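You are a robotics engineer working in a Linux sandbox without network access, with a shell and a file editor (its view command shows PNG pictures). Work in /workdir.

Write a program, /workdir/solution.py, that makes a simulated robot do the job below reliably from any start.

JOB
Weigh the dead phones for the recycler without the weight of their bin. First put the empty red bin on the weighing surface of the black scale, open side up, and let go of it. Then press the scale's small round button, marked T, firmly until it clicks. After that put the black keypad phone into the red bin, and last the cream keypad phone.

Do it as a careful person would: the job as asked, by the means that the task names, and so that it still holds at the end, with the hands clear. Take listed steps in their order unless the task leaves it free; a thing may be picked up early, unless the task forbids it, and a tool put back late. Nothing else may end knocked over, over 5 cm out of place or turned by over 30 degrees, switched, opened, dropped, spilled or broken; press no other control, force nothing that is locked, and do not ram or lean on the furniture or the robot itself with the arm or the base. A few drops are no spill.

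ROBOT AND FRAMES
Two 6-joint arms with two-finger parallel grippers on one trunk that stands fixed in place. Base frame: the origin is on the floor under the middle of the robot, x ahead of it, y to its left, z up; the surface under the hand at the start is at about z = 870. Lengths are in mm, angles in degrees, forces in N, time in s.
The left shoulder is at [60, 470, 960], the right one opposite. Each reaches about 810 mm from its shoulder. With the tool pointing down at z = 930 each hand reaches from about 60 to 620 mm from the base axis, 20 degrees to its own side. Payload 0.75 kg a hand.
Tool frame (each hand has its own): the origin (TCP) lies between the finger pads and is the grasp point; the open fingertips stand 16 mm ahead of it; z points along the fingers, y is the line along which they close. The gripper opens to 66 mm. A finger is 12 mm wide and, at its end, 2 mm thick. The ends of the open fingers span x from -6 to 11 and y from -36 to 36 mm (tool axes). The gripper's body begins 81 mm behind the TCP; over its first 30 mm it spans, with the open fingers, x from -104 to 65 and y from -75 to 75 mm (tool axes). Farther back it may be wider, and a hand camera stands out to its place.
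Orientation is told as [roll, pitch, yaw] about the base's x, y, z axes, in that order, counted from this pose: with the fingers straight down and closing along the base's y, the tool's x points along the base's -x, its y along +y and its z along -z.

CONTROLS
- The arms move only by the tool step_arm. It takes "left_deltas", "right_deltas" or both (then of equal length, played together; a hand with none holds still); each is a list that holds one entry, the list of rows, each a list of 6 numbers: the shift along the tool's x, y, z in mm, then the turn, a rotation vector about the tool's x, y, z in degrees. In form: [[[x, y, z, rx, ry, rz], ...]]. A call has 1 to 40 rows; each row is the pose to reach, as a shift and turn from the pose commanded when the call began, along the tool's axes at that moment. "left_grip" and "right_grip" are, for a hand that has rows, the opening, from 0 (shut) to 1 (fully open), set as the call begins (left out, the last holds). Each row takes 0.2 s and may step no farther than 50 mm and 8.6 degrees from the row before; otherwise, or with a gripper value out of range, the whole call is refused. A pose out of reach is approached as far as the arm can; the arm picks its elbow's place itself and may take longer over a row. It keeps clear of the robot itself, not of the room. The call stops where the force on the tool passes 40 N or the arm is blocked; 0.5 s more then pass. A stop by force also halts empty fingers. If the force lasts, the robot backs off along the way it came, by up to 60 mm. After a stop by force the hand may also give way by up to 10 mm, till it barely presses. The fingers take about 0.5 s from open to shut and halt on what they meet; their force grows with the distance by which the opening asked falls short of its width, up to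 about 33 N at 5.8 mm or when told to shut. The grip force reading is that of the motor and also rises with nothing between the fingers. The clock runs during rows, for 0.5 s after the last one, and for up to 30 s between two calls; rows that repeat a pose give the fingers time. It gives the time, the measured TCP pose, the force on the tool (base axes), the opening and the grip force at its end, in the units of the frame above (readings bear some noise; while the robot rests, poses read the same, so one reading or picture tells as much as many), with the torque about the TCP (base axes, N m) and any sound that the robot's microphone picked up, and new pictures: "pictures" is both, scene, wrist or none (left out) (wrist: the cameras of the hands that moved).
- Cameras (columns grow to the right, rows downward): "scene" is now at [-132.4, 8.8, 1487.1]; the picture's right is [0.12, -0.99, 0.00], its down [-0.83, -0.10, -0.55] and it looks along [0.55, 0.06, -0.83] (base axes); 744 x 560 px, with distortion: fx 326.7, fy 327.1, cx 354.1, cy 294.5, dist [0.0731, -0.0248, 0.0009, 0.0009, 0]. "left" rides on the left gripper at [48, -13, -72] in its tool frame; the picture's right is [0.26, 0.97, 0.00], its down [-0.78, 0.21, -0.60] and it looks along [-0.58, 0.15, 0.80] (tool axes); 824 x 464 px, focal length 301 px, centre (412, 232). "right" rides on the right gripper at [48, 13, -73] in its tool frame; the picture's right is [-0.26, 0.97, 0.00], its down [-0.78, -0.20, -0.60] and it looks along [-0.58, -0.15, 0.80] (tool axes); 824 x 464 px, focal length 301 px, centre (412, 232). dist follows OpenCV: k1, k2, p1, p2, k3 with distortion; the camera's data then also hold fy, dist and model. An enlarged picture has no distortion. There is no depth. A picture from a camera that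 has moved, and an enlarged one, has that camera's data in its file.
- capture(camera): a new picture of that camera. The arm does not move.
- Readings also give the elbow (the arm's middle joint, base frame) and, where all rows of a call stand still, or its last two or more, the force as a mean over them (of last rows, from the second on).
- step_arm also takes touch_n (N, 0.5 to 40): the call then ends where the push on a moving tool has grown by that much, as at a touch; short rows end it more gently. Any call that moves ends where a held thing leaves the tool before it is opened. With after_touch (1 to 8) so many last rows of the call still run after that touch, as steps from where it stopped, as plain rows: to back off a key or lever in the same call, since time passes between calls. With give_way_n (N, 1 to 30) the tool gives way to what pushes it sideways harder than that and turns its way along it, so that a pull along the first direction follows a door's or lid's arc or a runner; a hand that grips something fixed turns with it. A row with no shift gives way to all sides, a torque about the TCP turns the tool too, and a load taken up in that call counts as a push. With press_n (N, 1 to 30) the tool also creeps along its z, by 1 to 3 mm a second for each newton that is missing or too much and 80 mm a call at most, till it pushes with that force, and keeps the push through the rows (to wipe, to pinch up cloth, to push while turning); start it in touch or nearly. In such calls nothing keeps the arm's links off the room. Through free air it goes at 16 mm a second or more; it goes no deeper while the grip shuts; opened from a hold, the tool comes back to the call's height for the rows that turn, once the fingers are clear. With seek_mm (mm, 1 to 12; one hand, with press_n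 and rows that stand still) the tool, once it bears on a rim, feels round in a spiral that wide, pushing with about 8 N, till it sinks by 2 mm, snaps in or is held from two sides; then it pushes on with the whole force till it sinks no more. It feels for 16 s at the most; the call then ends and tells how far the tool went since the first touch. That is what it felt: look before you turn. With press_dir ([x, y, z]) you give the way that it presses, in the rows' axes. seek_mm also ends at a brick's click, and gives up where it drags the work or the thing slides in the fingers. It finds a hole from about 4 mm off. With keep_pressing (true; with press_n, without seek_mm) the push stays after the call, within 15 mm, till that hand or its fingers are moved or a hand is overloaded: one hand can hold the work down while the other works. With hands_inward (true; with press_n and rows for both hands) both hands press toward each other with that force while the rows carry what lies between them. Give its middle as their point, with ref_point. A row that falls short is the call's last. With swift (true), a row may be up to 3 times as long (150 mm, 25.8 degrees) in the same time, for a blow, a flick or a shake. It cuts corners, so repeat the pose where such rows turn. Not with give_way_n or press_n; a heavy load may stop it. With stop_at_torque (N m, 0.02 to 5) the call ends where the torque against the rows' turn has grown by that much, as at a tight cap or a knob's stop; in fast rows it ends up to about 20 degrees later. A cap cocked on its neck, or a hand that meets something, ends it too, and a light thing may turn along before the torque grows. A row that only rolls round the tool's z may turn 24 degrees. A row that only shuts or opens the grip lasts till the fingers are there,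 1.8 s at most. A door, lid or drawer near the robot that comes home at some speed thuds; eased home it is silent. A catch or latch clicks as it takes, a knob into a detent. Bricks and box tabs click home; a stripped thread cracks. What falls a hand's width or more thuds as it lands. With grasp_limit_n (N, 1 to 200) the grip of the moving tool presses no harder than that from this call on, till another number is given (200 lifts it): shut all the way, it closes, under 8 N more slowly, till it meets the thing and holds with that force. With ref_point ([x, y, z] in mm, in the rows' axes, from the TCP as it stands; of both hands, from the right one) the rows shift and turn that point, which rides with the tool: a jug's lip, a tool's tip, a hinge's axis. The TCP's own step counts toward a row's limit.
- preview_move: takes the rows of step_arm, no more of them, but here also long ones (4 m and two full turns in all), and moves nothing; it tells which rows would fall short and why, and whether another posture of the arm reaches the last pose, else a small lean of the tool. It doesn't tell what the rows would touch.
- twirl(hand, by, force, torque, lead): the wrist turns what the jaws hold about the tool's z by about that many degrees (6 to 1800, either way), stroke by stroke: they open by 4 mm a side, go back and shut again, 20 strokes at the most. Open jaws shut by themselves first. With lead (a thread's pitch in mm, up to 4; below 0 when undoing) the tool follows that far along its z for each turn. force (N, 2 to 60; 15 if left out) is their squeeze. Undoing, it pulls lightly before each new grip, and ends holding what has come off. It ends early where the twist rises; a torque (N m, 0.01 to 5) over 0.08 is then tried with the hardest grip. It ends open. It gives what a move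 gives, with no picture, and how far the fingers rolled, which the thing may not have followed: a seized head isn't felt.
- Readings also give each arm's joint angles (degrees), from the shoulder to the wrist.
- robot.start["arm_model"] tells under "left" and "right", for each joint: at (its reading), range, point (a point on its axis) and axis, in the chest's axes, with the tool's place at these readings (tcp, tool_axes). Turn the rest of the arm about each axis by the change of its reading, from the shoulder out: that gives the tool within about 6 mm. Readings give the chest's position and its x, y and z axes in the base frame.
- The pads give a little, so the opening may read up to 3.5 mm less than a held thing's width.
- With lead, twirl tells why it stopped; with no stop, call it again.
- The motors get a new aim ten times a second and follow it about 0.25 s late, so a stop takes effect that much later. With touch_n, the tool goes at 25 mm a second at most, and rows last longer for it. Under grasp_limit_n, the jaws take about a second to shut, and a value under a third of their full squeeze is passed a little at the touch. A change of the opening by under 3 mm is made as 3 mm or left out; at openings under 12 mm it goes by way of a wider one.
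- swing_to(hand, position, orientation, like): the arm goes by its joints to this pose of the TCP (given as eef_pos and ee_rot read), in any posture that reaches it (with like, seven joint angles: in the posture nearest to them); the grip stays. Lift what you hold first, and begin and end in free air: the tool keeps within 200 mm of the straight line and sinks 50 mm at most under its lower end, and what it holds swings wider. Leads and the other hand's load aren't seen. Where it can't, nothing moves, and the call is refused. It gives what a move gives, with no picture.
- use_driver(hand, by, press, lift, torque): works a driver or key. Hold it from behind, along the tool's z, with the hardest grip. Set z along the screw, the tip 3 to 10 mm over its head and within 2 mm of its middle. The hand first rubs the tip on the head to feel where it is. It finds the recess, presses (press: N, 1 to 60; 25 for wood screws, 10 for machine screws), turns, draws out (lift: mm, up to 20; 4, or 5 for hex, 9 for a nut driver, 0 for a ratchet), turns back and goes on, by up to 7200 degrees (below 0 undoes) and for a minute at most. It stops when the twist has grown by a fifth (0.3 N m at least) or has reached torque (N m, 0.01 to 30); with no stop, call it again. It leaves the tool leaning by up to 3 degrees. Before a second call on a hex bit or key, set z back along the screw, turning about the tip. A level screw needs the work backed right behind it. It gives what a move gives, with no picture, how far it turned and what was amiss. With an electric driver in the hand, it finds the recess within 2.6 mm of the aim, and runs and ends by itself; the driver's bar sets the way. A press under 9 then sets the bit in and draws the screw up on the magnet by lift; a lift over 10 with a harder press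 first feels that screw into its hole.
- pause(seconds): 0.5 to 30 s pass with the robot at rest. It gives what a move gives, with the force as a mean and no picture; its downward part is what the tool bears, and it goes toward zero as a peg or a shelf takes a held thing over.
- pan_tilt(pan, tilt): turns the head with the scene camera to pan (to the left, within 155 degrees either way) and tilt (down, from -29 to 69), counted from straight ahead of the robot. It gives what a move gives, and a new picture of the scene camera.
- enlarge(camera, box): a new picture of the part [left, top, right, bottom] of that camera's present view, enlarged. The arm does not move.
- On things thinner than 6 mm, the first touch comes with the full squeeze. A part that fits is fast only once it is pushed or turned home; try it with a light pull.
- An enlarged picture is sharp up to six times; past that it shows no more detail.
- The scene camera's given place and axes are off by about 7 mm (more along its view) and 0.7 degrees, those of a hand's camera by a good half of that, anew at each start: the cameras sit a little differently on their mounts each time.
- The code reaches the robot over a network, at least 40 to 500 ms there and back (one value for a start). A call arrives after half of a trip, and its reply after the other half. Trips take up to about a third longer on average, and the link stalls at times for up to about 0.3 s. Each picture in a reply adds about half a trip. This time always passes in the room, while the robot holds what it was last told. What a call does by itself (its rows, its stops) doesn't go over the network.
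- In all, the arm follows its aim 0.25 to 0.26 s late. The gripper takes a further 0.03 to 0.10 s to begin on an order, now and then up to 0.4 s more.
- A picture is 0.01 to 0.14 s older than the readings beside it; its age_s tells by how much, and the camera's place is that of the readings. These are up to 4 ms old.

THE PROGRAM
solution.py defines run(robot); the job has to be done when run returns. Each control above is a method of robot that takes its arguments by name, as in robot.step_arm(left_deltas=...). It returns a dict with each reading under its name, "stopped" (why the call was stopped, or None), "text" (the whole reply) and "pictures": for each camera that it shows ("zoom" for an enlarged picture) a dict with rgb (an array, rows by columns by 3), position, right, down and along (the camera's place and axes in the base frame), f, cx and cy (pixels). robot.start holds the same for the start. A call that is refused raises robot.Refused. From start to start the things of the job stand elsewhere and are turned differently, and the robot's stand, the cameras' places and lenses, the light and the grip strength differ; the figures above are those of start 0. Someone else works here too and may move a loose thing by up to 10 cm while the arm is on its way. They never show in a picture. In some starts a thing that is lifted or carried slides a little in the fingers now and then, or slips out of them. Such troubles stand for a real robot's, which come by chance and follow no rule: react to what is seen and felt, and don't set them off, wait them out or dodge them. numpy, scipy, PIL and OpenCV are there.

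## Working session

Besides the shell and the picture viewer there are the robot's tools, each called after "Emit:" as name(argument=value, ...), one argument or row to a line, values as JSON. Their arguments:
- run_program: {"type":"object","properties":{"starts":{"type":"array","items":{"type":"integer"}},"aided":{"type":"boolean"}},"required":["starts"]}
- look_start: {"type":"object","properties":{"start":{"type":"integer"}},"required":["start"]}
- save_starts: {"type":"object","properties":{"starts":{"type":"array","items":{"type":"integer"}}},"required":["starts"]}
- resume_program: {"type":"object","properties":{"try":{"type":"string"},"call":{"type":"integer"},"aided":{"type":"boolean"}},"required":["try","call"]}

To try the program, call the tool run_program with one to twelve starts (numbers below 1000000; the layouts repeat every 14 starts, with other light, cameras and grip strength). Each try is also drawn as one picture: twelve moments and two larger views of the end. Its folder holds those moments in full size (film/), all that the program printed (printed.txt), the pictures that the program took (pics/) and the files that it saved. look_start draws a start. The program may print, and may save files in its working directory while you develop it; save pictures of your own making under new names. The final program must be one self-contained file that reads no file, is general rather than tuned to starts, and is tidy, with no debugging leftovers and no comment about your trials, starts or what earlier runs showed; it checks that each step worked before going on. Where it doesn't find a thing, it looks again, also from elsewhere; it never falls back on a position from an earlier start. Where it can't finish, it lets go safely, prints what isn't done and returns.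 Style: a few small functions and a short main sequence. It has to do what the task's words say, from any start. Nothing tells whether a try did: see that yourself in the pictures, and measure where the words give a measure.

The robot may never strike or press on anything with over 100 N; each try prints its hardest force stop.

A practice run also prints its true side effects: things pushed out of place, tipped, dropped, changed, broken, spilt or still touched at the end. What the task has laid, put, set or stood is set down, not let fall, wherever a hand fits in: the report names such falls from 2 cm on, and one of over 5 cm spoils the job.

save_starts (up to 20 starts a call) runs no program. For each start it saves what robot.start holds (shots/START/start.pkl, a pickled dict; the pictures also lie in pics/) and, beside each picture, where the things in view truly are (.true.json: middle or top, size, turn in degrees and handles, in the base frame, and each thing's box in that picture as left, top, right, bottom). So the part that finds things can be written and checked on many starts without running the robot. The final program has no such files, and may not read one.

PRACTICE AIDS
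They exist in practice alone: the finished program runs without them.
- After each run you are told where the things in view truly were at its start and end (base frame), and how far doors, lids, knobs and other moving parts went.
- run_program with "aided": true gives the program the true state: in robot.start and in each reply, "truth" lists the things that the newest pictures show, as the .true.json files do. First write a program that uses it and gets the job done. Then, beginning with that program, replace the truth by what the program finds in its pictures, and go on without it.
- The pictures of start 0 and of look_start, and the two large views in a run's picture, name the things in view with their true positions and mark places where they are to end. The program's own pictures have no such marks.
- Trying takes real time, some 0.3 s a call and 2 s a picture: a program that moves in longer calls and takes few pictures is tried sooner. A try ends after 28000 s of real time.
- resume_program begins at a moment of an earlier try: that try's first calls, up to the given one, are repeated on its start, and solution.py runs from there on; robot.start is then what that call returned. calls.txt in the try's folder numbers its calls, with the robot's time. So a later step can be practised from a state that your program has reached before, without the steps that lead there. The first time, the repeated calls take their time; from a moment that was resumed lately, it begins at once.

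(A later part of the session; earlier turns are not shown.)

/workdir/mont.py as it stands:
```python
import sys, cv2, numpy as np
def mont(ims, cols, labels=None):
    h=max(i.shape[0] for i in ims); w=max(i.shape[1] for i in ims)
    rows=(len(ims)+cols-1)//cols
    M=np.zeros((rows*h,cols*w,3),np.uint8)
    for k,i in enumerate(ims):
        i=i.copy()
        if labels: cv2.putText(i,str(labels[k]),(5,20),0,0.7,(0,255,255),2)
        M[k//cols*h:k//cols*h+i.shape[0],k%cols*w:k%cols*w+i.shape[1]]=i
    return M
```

Emit:
run_program(
  starts=[70014,70015,70016,70017,70018,70019,70020],
)

```text
start 70014: the program ran to its end; ended at 358 s after 167 calls; force stops 0; side effects: none; picture: runs/027_start70014/film.png
truly, at the start (base frame, mm): scrap bin middle [340.0, 244.0, 915.0], turned -154.0 degrees; parts scale pan top [473.0, 34.0, 888.0], turned -83.0 degrees; parts scale tare button middle [376.0, -33.0, 889.0], slid to -0.0 (shut 0.0, open 2.0); black keypad phone middle [653.0, -164.0, 877.0], turned -173.0 degrees; cream keypad phone middle [446.0, -137.0, 876.0], turned 48.0 degrees; rubber stamp middle [322.0, -205.0, 909.0], turned 99.0 degrees; parts scale middle [455.0, 32.0, 879.0], turned -83.0 degrees; top second parts cabinet drawer middle [716.0, 142.0, 1104.0], slid to 0.0 (shut 0.0, open 125.0)
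truly, at the end (base frame, mm): scrap bin middle [478.0, 41.0, 933.0], turned -84.0 degrees; parts scale tare button middle [376.0, -33.0, 889.0], slid to -0.0 (shut 0.0, open 2.0); black keypad phone middle [486.0, 39.0, 899.0], turned -29.0 degrees; cream keypad phone middle [493.0, 40.0, 912.0], turned -27.0 degrees; rubber stamp middle [322.0, -205.0, 909.0], turned 99.0 degrees
truly, parts that move: parts scale tare button slides from 0 (shut) to 2 (open) mm: -0 at the start, -0 to 2 on the way, -0 at the end; top second parts cabinet drawer slides from 0 (shut) to 125 (open) mm: 0 at the start, 0 to 0 on the way, 0 at the end; top left parts cabinet drawer slides from 0 (shut) to 125 (open) mm: 0 at the start, 0 to 0 on the way, 0 at the end; middle left parts cabinet drawer slides from 0 (shut) to 125 (open) mm: 0 at the start, 0 to 0 on the way, 0 at the end; middle second parts cabinet drawer slides from 0 (shut) to 125 (open) mm: 0 at the start, 0 to 0 on the way, 0 at the end; bottom left parts cabinet drawer slides from 0 (shut) to 125 (open) mm: 0 at the start, 0 to 0 on the way, 0 at the end; top stock chest drawer slides from 0 (shut) to 445 (open) mm: 0 at the start, 0 to 0 on the way, 0 at the end; top third parts cabinet drawer slides from 0 (shut) to 125 (open) mm: 0 at the start, 0 to 0 on the way, 0 at the end
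Setback: the bin is not where it was expected
Setback: the right arm was stopped: stopped in row 16 (right hand): the held thing left the tool; the commanded pose is now the measured one
Setback: the right arm was stopped: stopped in row 17 (right hand): the held thing left the tool; the commanded pose is now the measured one

start 70015: the program ran to its end; ended at 237 s after 114 calls; force stops 0; side effects: none; picture: runs/027_start70015/film.png
truly, at the start (base frame, mm): scrap bin middle [509.0, 242.0, 915.0], turned 177.0 degrees; parts scale pan top [482.0, 49.0, 888.0], turned -87.0 degrees; parts scale tare button middle [381.0, -10.0, 889.0], slid to -0.0 (shut 0.0, open 2.0); black keypad phone middle [617.0, -202.0, 877.0], turned 114.0 degrees; cream keypad phone middle [493.0, -150.0, 876.0], turned -54.0 degrees; rubber stamp middle [314.0, -179.0, 909.0], turned 95.0 degrees; parts scale middle [464.0, 48.0, 879.0], turned -87.0 degrees; top left parts cabinet drawer middle [713.0, 192.0, 1104.0], slid to 0.0 (shut 0.0, open 125.0); top second parts cabinet drawer middle [717.0, 95.0, 1104.0], slid to 0.0 (shut 0.0, open 125.0); middle left parts cabinet drawer middle [713.0, 192.0, 1007.0], slid to 0.0 (shut 0.0, open 125.0); middle second parts cabinet drawer middle [717.0, 95.0, 1007.0], slid to 0.0 (shut 0.0, open 125.0); top third parts cabinet drawer middle [722.0, -2.0, 1104.0], slid to 0.0 (shut 0.0, open 125.0); top right parts cabinet drawer middle [726.0, -99.0, 1104.0], slid to 0.0 (shut 0.0, open 125.0)
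truly, at the end (base frame, mm): scrap bin middle [484.0, 48.0, 933.0], turned 93.0 degrees; parts scale tare button middle [381.0, -10.0, 889.0], slid to -0.0 (shut 0.0, open 2.0); black keypad phone middle [495.0, 55.0, 899.0], turned 152.0 degrees; cream keypad phone middle [485.0, 62.0, 912.0], turned -36.0 degrees; rubber stamp middle [314.0, -179.0, 909.0], turned 95.0 degrees
truly, parts that move: parts scale tare button slides from 0 (shut) to 2 (open) mm: -0 at the start, -0 to 2 on the way, -0 at the end; top left parts cabinet drawer slides from 0 (shut) to 125 (open) mm: 0 at the start, 0 to 0 on the way, 0 at the end; top second parts cabinet drawer slides from 0 (shut) to 125 (open) mm: 0 at the start, 0 to 0 on the way, 0 at the end; middle left parts cabinet drawer slides from 0 (shut) to 125 (open) mm: 0 at the start, 0 to 0 on the way, 0 at the end; middle second parts cabinet drawer slides from 0 (shut) to 125 (open) mm: 0 at the start, 0 to 0 on the way, 0 at the end; top third parts cabinet drawer slides from 0 (shut) to 125 (open) mm: 0 at the start, 0 to 0 on the way, 0 at the end; top right parts cabinet drawer slides from 0 (shut) to 125 (open) mm: 0 at the start, 0 to 0 on the way, 0 at the end; bottom left parts cabinet drawer slides from 0 (shut) to 125 (open) mm: 0 at the start, 0 to 0 on the way, 0 at the end

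start 70016: the program ran to its end; ended at 275 s after 133 calls; force stops 0; side effects: none; picture: runs/027_start70016/film.png
truly, at the start (base frame, mm): scrap bin middle [432.0, 202.0, 915.0], turned -36.0 degrees; parts scale pan top [456.0, -31.0, 888.0], turned -88.0 degrees; parts scale tare button middle [354.0, -90.0, 889.0], slid to -0.0 (shut 0.0, open 2.0); black keypad phone middle [559.0, -185.0, 877.0], turned 34.0 degrees; cream keypad phone middle [401.0, -240.0, 876.0], turned 29.0 degrees; rubber stamp middle [287.0, -258.0, 909.0], turned 94.0 degrees; parts scale middle [438.0, -31.0, 879.0], turned -88.0 degrees; top right parts cabinet drawer middle [736.0, -135.0, 1104.0], slid to 0.0 (shut 0.0, open 125.0)
truly, at the end (base frame, mm): scrap bin middle [458.0, -39.0, 933.0], turned -86.0 degrees; parts scale tare button middle [354.0, -90.0, 889.0], slid to -0.0 (shut 0.0, open 2.0); black keypad phone middle [459.0, -69.0, 899.0], turned 4.0 degrees; cream keypad phone middle [460.0, -71.0, 912.0], turned 4.0 degrees; rubber stamp middle [287.0, -258.0, 909.0], turned 94.0 degrees
truly, parts that move: parts scale tare button slides from 0 (shut) to 2 (open) mm: -0 at the start, -0 to 2 on the way, -0 at the end; top right parts cabinet drawer slides from 0 (shut) to 125 (open) mm: 0 at the start, 0 to 0 on the way, 0 at the end; top left parts cabinet drawer slides from 0 (shut) to 125 (open) mm: 0 at the start, 0 to 0 on the way, 0 at the end; middle left parts cabinet drawer slides from 0 (shut) to 125 (open) mm: 0 at the start, 0 to 0 on the way, 0 at the end; top second parts cabinet drawer slides from 0 (shut) to 125 (open) mm: 0 at the start, 0 to 0 on the way, 0 at the end; bottom left parts cabinet drawer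 slides from 0 (shut) to 125 (open) mm: 0 at the start, 0 to 0 on the way, 0 at the end; middle second parts cabinet drawer slides from 0 (shut) to 125 (open) mm: 0 at the start, 0 to 0 on the way, 0 at the end; top stock chest drawer slides from 0 (shut) to 445 (open) mm: 0 at the start, 0 to 0 on the way, 0 at the end
Setback: the right arm was stopped: stopped in row 9 (right hand): the held thing left the tool; the commanded pose is now the measured one

start 70017: the program ran to its end; ended at 261 s after 125 calls; force stops 0; side effects: none; picture: runs/027_start70017/film.png
truly, at the start (base frame, mm): scrap bin middle [365.0, 271.0, 915.0], turned -6.0 degrees; parts scale pan top [475.0, 71.0, 888.0], turned -90.0 degrees; parts scale tare button middle [371.0, 17.0, 889.0], slid to -0.0 (shut 0.0, open 2.0); black keypad phone middle [494.0, -125.0, 877.0], turned 21.0 degrees; cream keypad phone middle [267.0, -34.0, 876.0], turned 10.0 degrees; rubber stamp middle [296.0, -148.0, 909.0], turned 92.0 degrees; parts scale middle [457.0, 71.0, 879.0], turned -90.0 degrees; top left parts cabinet drawer middle [713.0, 203.0, 1104.0], slid to 0.0 (shut 0.0, open 125.0); top second parts cabinet drawer middle [712.0, 106.0, 1104.0], slid to 0.0 (shut 0.0, open 125.0); middle left parts cabinet drawer middle [713.0, 203.0, 1007.0], slid to 0.0 (shut 0.0, open 125.0); top right parts cabinet drawer middle [712.0, -88.0, 1104.0], slid to 0.0 (shut 0.0, open 125.0); middle second parts cabinet drawer middle [712.0, 106.0, 1007.0], slid to 0.0 (shut 0.0, open 125.0); top third parts cabinet drawer middle [712.0, 9.0, 1104.0], slid to 0.0 (shut 0.0, open 125.0); top stock chest drawer middle [467.0, 58.0, 744.0], slid to 0.0 (shut 0.0, open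 445.0)
truly, at the end (base frame, mm): scrap bin middle [481.0, 69.0, 933.0], turned -90.0 degrees; parts scale pan top [475.0, 71.0, 888.0], turned -90.0 degrees; parts scale tare button middle [371.0, 17.0, 889.0], slid to -0.0 (shut 0.0, open 2.0); black keypad phone middle [480.0, 57.0, 899.0], turned -31.0 degrees; cream keypad phone middle [483.0, 73.0, 912.0], turned 5.0 degrees; rubber stamp middle [296.0, -148.0, 909.0], turned 92.0 degrees
truly, parts that move: parts scale tare button slides from 0 (shut) to 2 (open) mm: -0 at the start, -0 to 2 on the way, -0 at the end; top left parts cabinet drawer slides from 0 (shut) to 125 (open) mm: 0 at the start, 0 to 0 on the way, 0 at the end; top second parts cabinet drawer slides from 0 (shut) to 125 (open) mm: 0 at the start, 0 to 0 on the way, 0 at the end; middle left parts cabinet drawer slides from 0 (shut) to 125 (open) mm: 0 at the start, 0 to 0 on the way, 0 at the end; top right parts cabinet drawer slides from 0 (shut) to 125 (open) mm: 0 at the start, 0 to 0 on the way, 0 at the end; middle second parts cabinet drawer slides from 0 (shut) to 125 (open) mm: 0 at the start, 0 to 0 on the way, 0 at the end; top third parts cabinet drawer slides from 0 (shut) to 125 (open) mm: 0 at the start, 0 to 0 on the way, 0 at the end; top stock chest drawer slides from 0 (shut) to 445 (open) mm: 0 at the start, 0 to 0 on the way, 0 at the end
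Setback: the bin is not where it was expected

start 70018: the program ran to its end; ended at 328 s after 128 calls; force stops 0; side effects: none; picture: runs/027_start70018/film.png
truly, at the start (base frame, mm): scrap bin middle [502.0, 250.0, 915.0], turned -153.0 degrees; parts scale pan top [479.0, 38.0, 888.0], turned -89.0 degrees; parts scale tare button middle [375.0, -18.0, 889.0], slid to -0.0 (shut 0.0, open 2.0); black keypad phone middle [554.0, -133.0, 877.0], turned -108.0 degrees; cream keypad phone middle [346.0, -90.0, 876.0], turned 91.0 degrees; rubber stamp middle [303.0, -183.0, 909.0], turned 93.0 degrees; parts scale middle [461.0, 38.0, 879.0], turned -89.0 degrees; top right parts cabinet drawer middle [717.0, -104.0, 1104.0], slid to 0.0 (shut 0.0, open 125.0); top third parts cabinet drawer middle [716.0, -7.0, 1104.0], slid to 0.0 (shut 0.0, open 125.0)
truly, at the end (base frame, mm): scrap bin middle [484.0, 41.0, 933.0], turned -89.0 degrees; parts scale pan top [479.0, 38.0, 888.0], turned -89.0 degrees; parts scale tare button middle [375.0, -18.0, 889.0], slid to -0.0 (shut 0.0, open 2.0); black keypad phone middle [490.0, 17.0, 899.0], turned -37.0 degrees; cream keypad phone middle [499.0, 17.0, 912.0], turned 32.0 degrees; rubber stamp middle [303.0, -183.0, 909.0], turned 93.0 degrees
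truly, parts that move: parts scale tare button slides from 0 (shut) to 2 (open) mm: -0 at the start, -0 to 2 on the way, -0 at the end; top right parts cabinet drawer slides from 0 (shut) to 125 (open) mm: 0 at the start, 0 to 0 on the way, 0 at the end; top third parts cabinet drawer slides from 0 (shut) to 125 (open) mm: 0 at the start, 0 to 0 on the way, 0 at the end; top left parts cabinet drawer slides from 0 (shut) to 125 (open) mm: 0 at the start, 0 to 0 on the way, 0 at the end; middle left parts cabinet drawer slides from 0 (shut) to 125 (open) mm: 0 at the start, 0 to 0 on the way, 0 at the end; top second parts cabinet drawer slides from 0 (shut) to 125 (open) mm: 0 at the start, 0 to 0 on the way, 0 at the end; middle second parts cabinet drawer slides from 0 (shut) to 125 (open) mm: 0 at the start, 0 to 0 on the way, 0 at the end; bottom left parts cabinet drawer slides from 0 (shut) to 125 (open) mm: 0 at the start, 0 to 0 on the way, 0 at the end
Setback: the black phone is not where it was expected

start 70019: the program ran to its end; ended at 306 s after 140 calls; force stops 0; side effects: none; picture: runs/027_start70019/film.png
truly, at the start (base frame, mm): scrap bin middle [327.0, 296.0, 915.0], turned -82.0 degrees; parts scale pan top [463.0, 105.0, 888.0], turned -85.0 degrees; parts scale tare button middle [364.0, 41.0, 889.0], slid to -0.0 (shut 0.0, open 2.0); black keypad phone middle [532.0, -162.0, 877.0], turned -64.0 degrees; cream keypad phone middle [280.0, -24.0, 876.0], turned 33.0 degrees; parts scale middle [445.0, 104.0, 879.0], turned -85.0 degrees; top left parts cabinet drawer middle [687.0, 257.0, 1104.0], slid to 0.0 (shut 0.0, open 125.0); middle left parts cabinet drawer middle [687.0, 257.0, 1007.0], slid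 to 0.0 (shut 0.0, open 125.0); top second parts cabinet drawer middle [696.0, 161.0, 1104.0], slid to 0.0 (shut 0.0, open 125.0); middle second parts cabinet drawer middle [696.0, 161.0, 1007.0], slid to 0.0 (shut 0.0, open 125.0); rubber stamp middle [306.0, -130.0, 909.0], turned 97.0 degrees; bottom left parts cabinet drawer middle [687.0, 257.0, 910.0], slid to 0.0 (shut 0.0, open 125.0)
truly, at the end (base frame, mm): scrap bin middle [472.0, 107.0, 933.0], turned -84.0 degrees; parts scale pan top [463.0, 105.0, 888.0], turned -85.0 degrees; parts scale tare button middle [364.0, 41.0, 889.0], slid to -0.0 (shut 0.0, open 2.0); black keypad phone middle [471.0, 108.0, 899.0], turned -85.0 degrees; cream keypad phone middle [470.0, 112.0, 912.0], turned 71.0 degrees; rubber stamp middle [306.0, -130.0, 909.0], turned 97.0 degrees; parts scale middle [445.0, 104.0, 879.0], turned -85.0 degrees
truly, parts that move: parts scale tare button slides from 0 (shut) to 2 (open) mm: -0 at the start, -0 to 2 on the way, -0 at the end; top left parts cabinet drawer slides from 0 (shut) to 125 (open) mm: 0 at the start, 0 to 0 on the way, 0 at the end; middle left parts cabinet drawer slides from 0 (shut) to 125 (open) mm: 0 at the start, 0 to 0 on the way, 0 at the end; top second parts cabinet drawer slides from 0 (shut) to 125 (open) mm: 0 at the start, 0 to 0 on the way, 0 at the end; middle second parts cabinet drawer slides from 0 (shut) to 125 (open) mm: 0 at the start, 0 to 0 on the way, 0 at the end; bottom left parts cabinet drawer slides from 0 (shut) to 125 (open) mm: 0 at the start, 0 to 0 on the way, 0 at the end; top stock chest drawer slides from 0 (shut) to 445 (open) mm: 0 at the start, 0 to 0 on the way, 0 at the end; top third parts cabinet drawer slides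 from 0 (shut) to 125 (open) mm: 0 at the start, 0 to 0 on the way, 0 at the end

start 70020: the program ran to its end; ended at 239 s after 112 calls; force stops 0; side effects: none; picture: runs/027_start70020/film.png
truly, at the start (base frame, mm): scrap bin middle [382.0, 206.0, 915.0], turned -32.0 degrees; parts scale pan top [439.0, -11.0, 888.0], turned -86.0 degrees; parts scale tare button middle [340.0, -73.0, 889.0], slid to -0.0 (shut 0.0, open 2.0); black keypad phone middle [576.0, -200.0, 877.0], turned -175.0 degrees; cream keypad phone middle [429.0, -200.0, 876.0], turned 108.0 degrees; rubber stamp middle [278.0, -243.0, 909.0], turned 96.0 degrees; parts scale middle [421.0, -12.0, 879.0], turned -86.0 degrees; top second parts cabinet drawer middle [712.0, 88.0, 1104.0], slid to 0.0 (shut 0.0, open 125.0); top left parts cabinet drawer middle [705.0, 184.0, 1104.0], slid to 0.0 (shut 0.0, open 125.0)
truly, at the end (base frame, mm): scrap bin middle [444.0, -15.0, 933.0], turned -84.0 degrees; parts scale tare button middle [340.0, -73.0, 889.0], slid to -0.0 (shut 0.0, open 2.0); black keypad phone middle [446.0, -20.0, 899.0], turned 177.0 degrees; cream keypad phone middle [448.0, -29.0, 912.0], turned 109.0 degrees; rubber stamp middle [278.0, -243.0, 909.0], turned 96.0 degrees
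truly, parts that move: parts scale tare button slides from 0 (shut) to 2 (open) mm: -0 at the start, -0 to 2 on the way, -0 at the end; top second parts cabinet drawer slides from 0 (shut) to 125 (open) mm: 0 at the start, 0 to 0 on the way, 0 at the end; top left parts cabinet drawer slides from 0 (shut) to 125 (open) mm: 0 at the start, 0 to 0 on the way, 0 at the end; middle left parts cabinet drawer slides from 0 (shut) to 125 (open) mm: 0 at the start, 0 to 0 on the way, 0 at the end; middle second parts cabinet drawer slides from 0 (shut) to 125 (open) mm: 0 at the start, 0 to 0 on the way, 0 at the end; bottom left parts cabinet drawer slides from 0 (shut) to 125 (open) mm: 0 at the start, 0 to 0 on the way, 0 at the end; top stock chest drawer slides from 0 (shut) to 445 (open) mm: 0 at the start, 0 to 0 on the way, 0 at the end; bottom second parts cabinet drawer slides from 0 (shut) to 125 (open) mm: 0 at the start, 0 to 0 on the way, 0 at the end
```

```bash
cd /workdir && cat ends.py && python ends.py runs/026_* && cp v/a.jpg v/e26.jpg && python ends.py runs/027_* && cp v/a.jpg v/e27.jpg
```

```text
import sys,glob,cv2,numpy as np
from mont import mont
ims=[];labs=[]
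for d in sys.argv[1:]:
    im=cv2.imread(sorted(glob.glob(d+'/pics/*_zoom.png'))[-1]); f=np.float32(im)
    ys,xs=np.nonzero(np.log(f[...,2]+8)-np.log(f[...,1]+8)>0.8); x,y=int(np.median(xs)),int(np.median(ys))
    ims.append(cv2.resize(im[y-80:y+110,x-105:x+105],None,fx=1.4,fy=1.4)); labs.append(d.split('start')[1])
cv2.imwrite('v/a.jpg',mont(ims,5,labs))
```

View /workdir/v/e26.jpg

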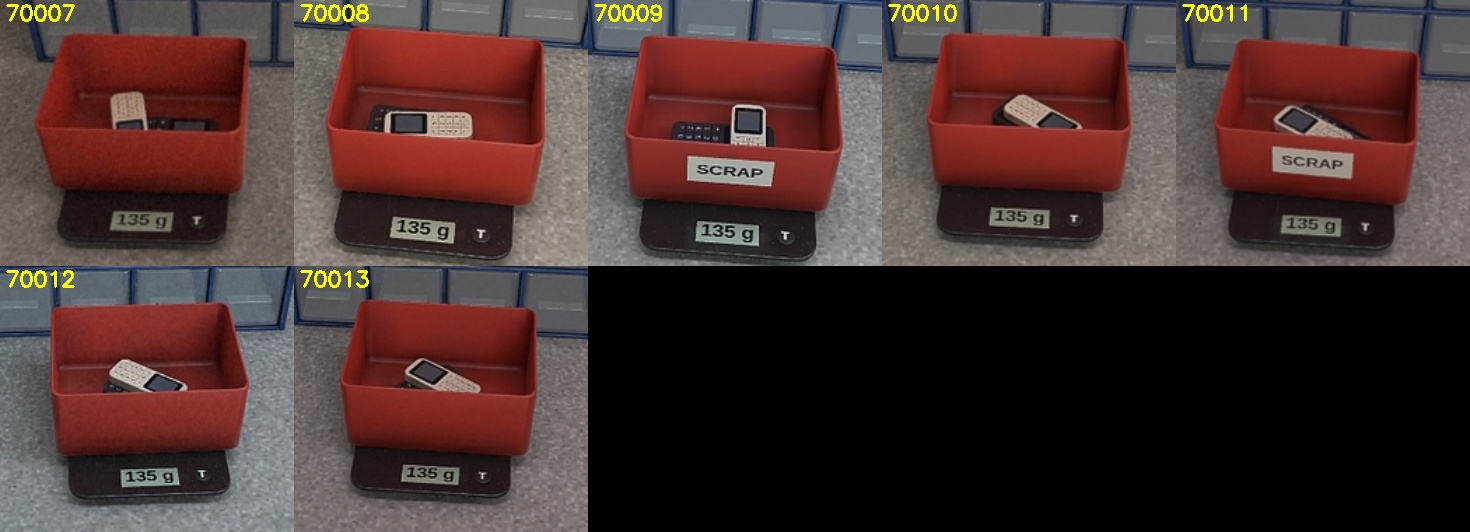

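View /workdir/v/e27.jpg

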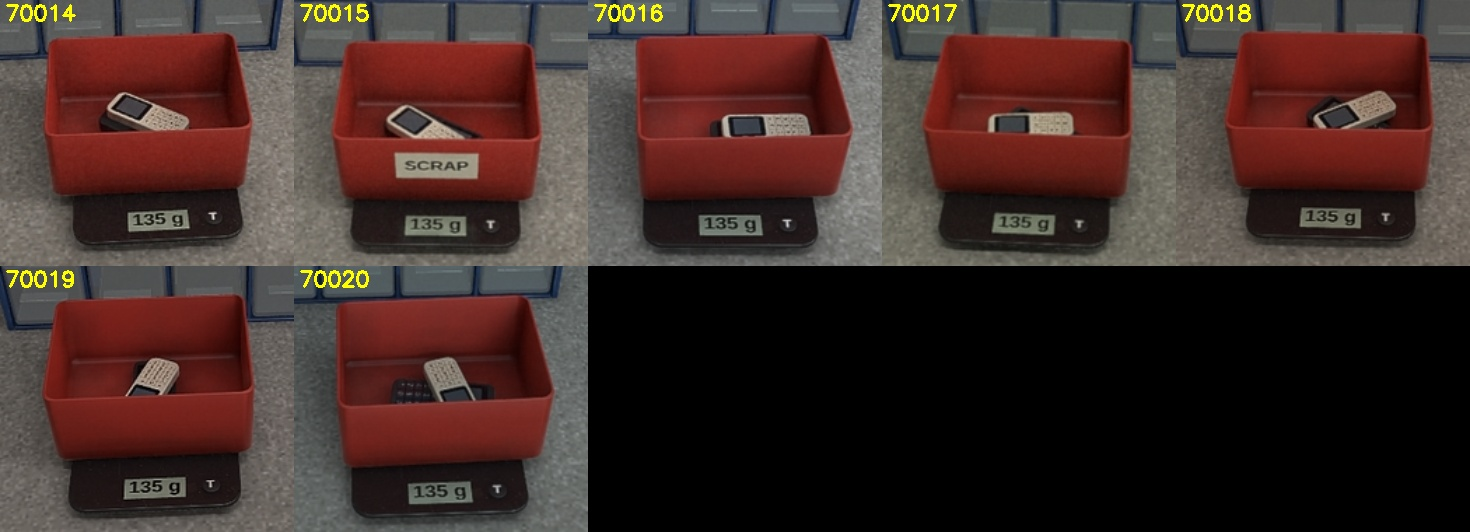

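```bash
cd /workdir && cp solution.py old/final_b_14of14.py && for d in runs/026_start70008 runs/027_start70014 runs/027_start70016; do echo == $d; grep -n -i -B3 "left the tool" $d/calls.txt | cut -c1-220; done; head -3 runs/026_start70008/calls.txt | cut -c1-200; echo; grep -n -i "TRACE\|open(\|truth\|pickle\|imwrite" solution.py; sed -n 1,25p solution.py
```

```text
== runs/026_start70008
== runs/027_start70014
== runs/027_start70016
1 3.2 s step_arm
2 3.4 s capture
3 7.8 s step_arm

"""Put the red bin on the scale, tare it, then put the black and the cream phone in the bin.

Lengths are in mm, angles in degrees and poses 4x4 matrices. The head camera surveys the counter;
near each target the hand camera measures how far the hand really is from where its motors report it.
The hand frame has its origin between the fingertips, z up the fingers and y along their closing line.
"""
from contextlib import suppress
from dataclasses import dataclass, replace
from functools import cache, partial

import cv2
import numpy as np
from numpy.linalg import inv, norm
from scipy.optimize import differential_evolution
from scipy.spatial.transform import Rotation

UP = np.array([0.0, 0.0, 1.0])
COUNTER_Z = 870.0
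OVERHEAD_Z = COUNTER_Z + 135

# Extent along the thing's own x, y and z, radius of its corners, and how far its foot is set in.
SHAPES = {
    "bin": (150, 200, 90, 10, 3.5),
    "scale": (220, 170, 18, 20, 2),
    "display": (25.5, 61, 0, 0, 0),
```

View /workdir/runs/027_start70014/film.png

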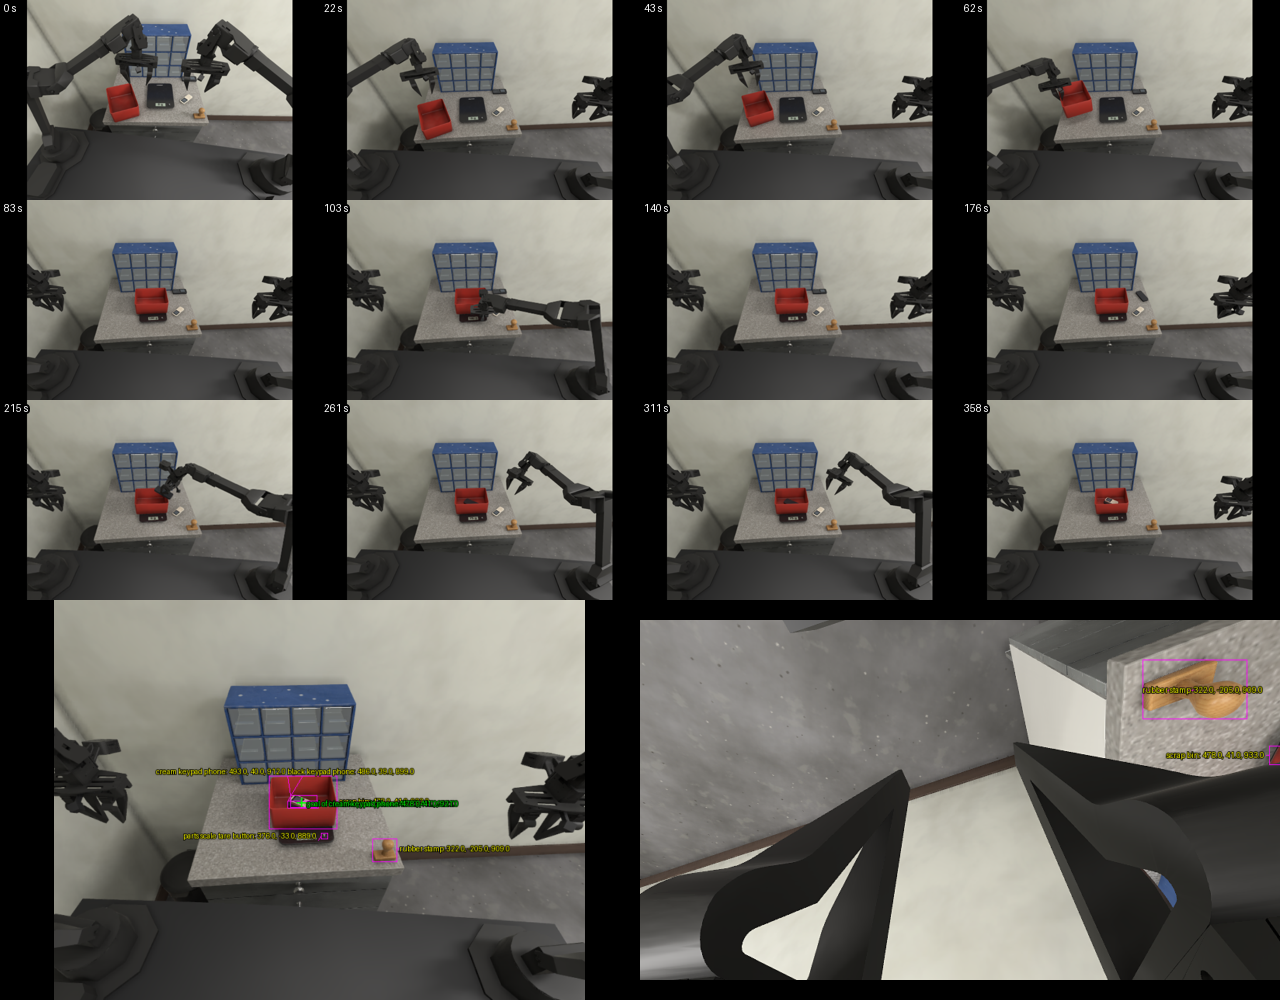

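```bash
cd /workdir && python - <<'E'
import cv2,numpy as np
a=[cv2.imread(f'runs/{d}/film.png')[:600] for d in ('026_start70008','027_start70016')]
cv2.imwrite('v/two.jpg',np.vstack(a))
E
cmp solution.py old/final_b_14of14.py && echo same
```

```text
same
```

View /workdir/v/two.jpg

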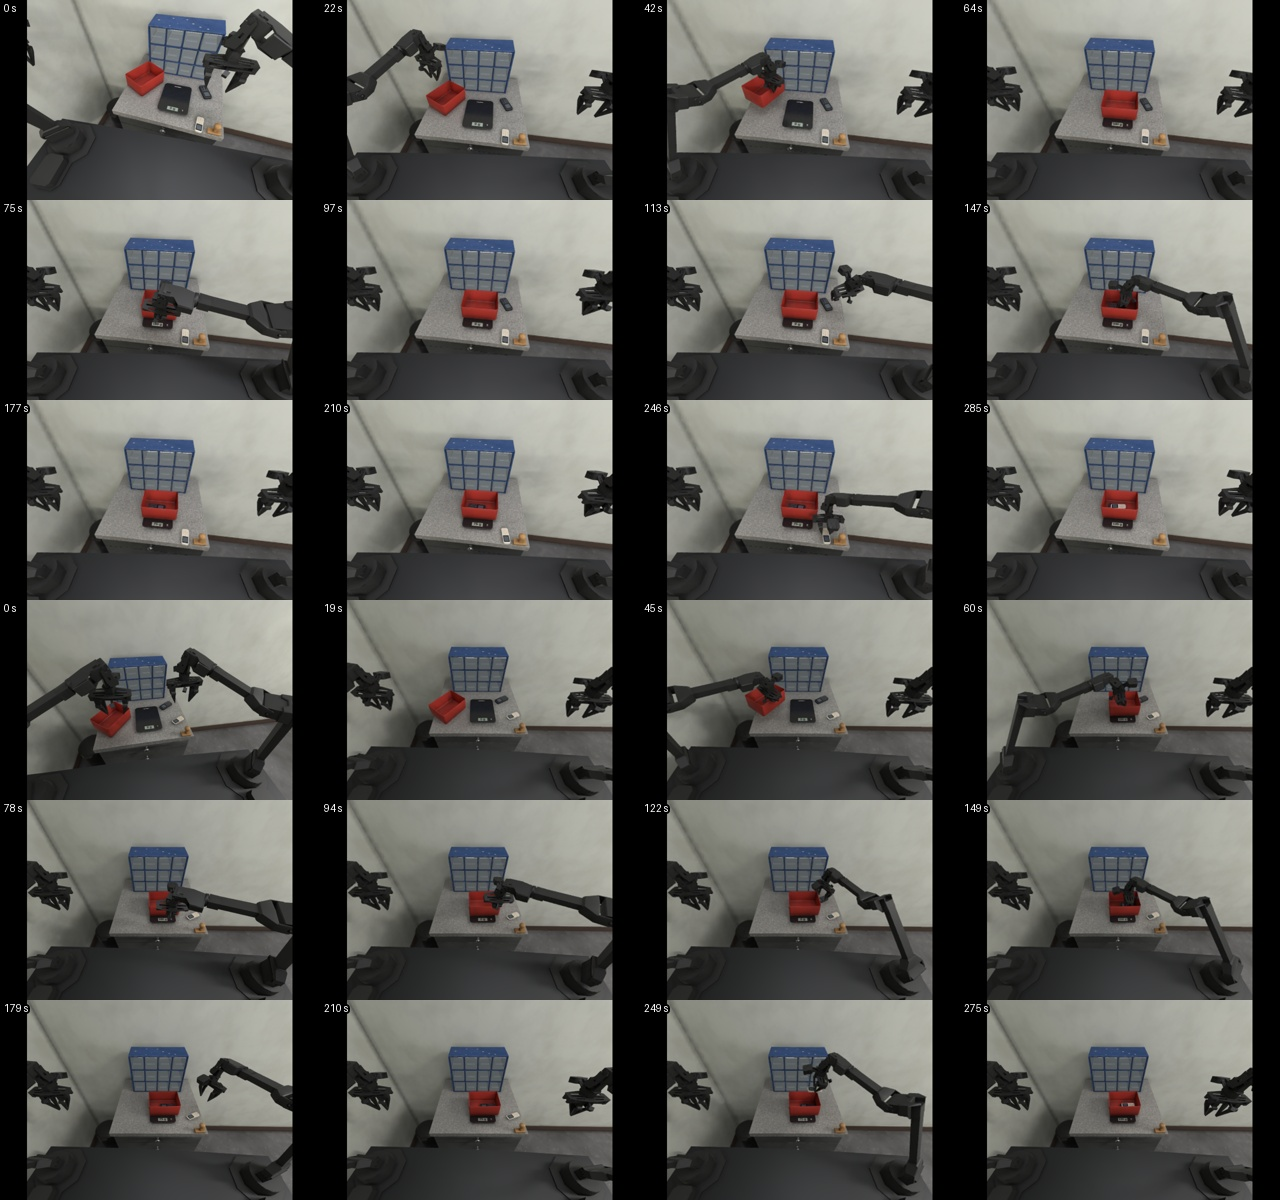

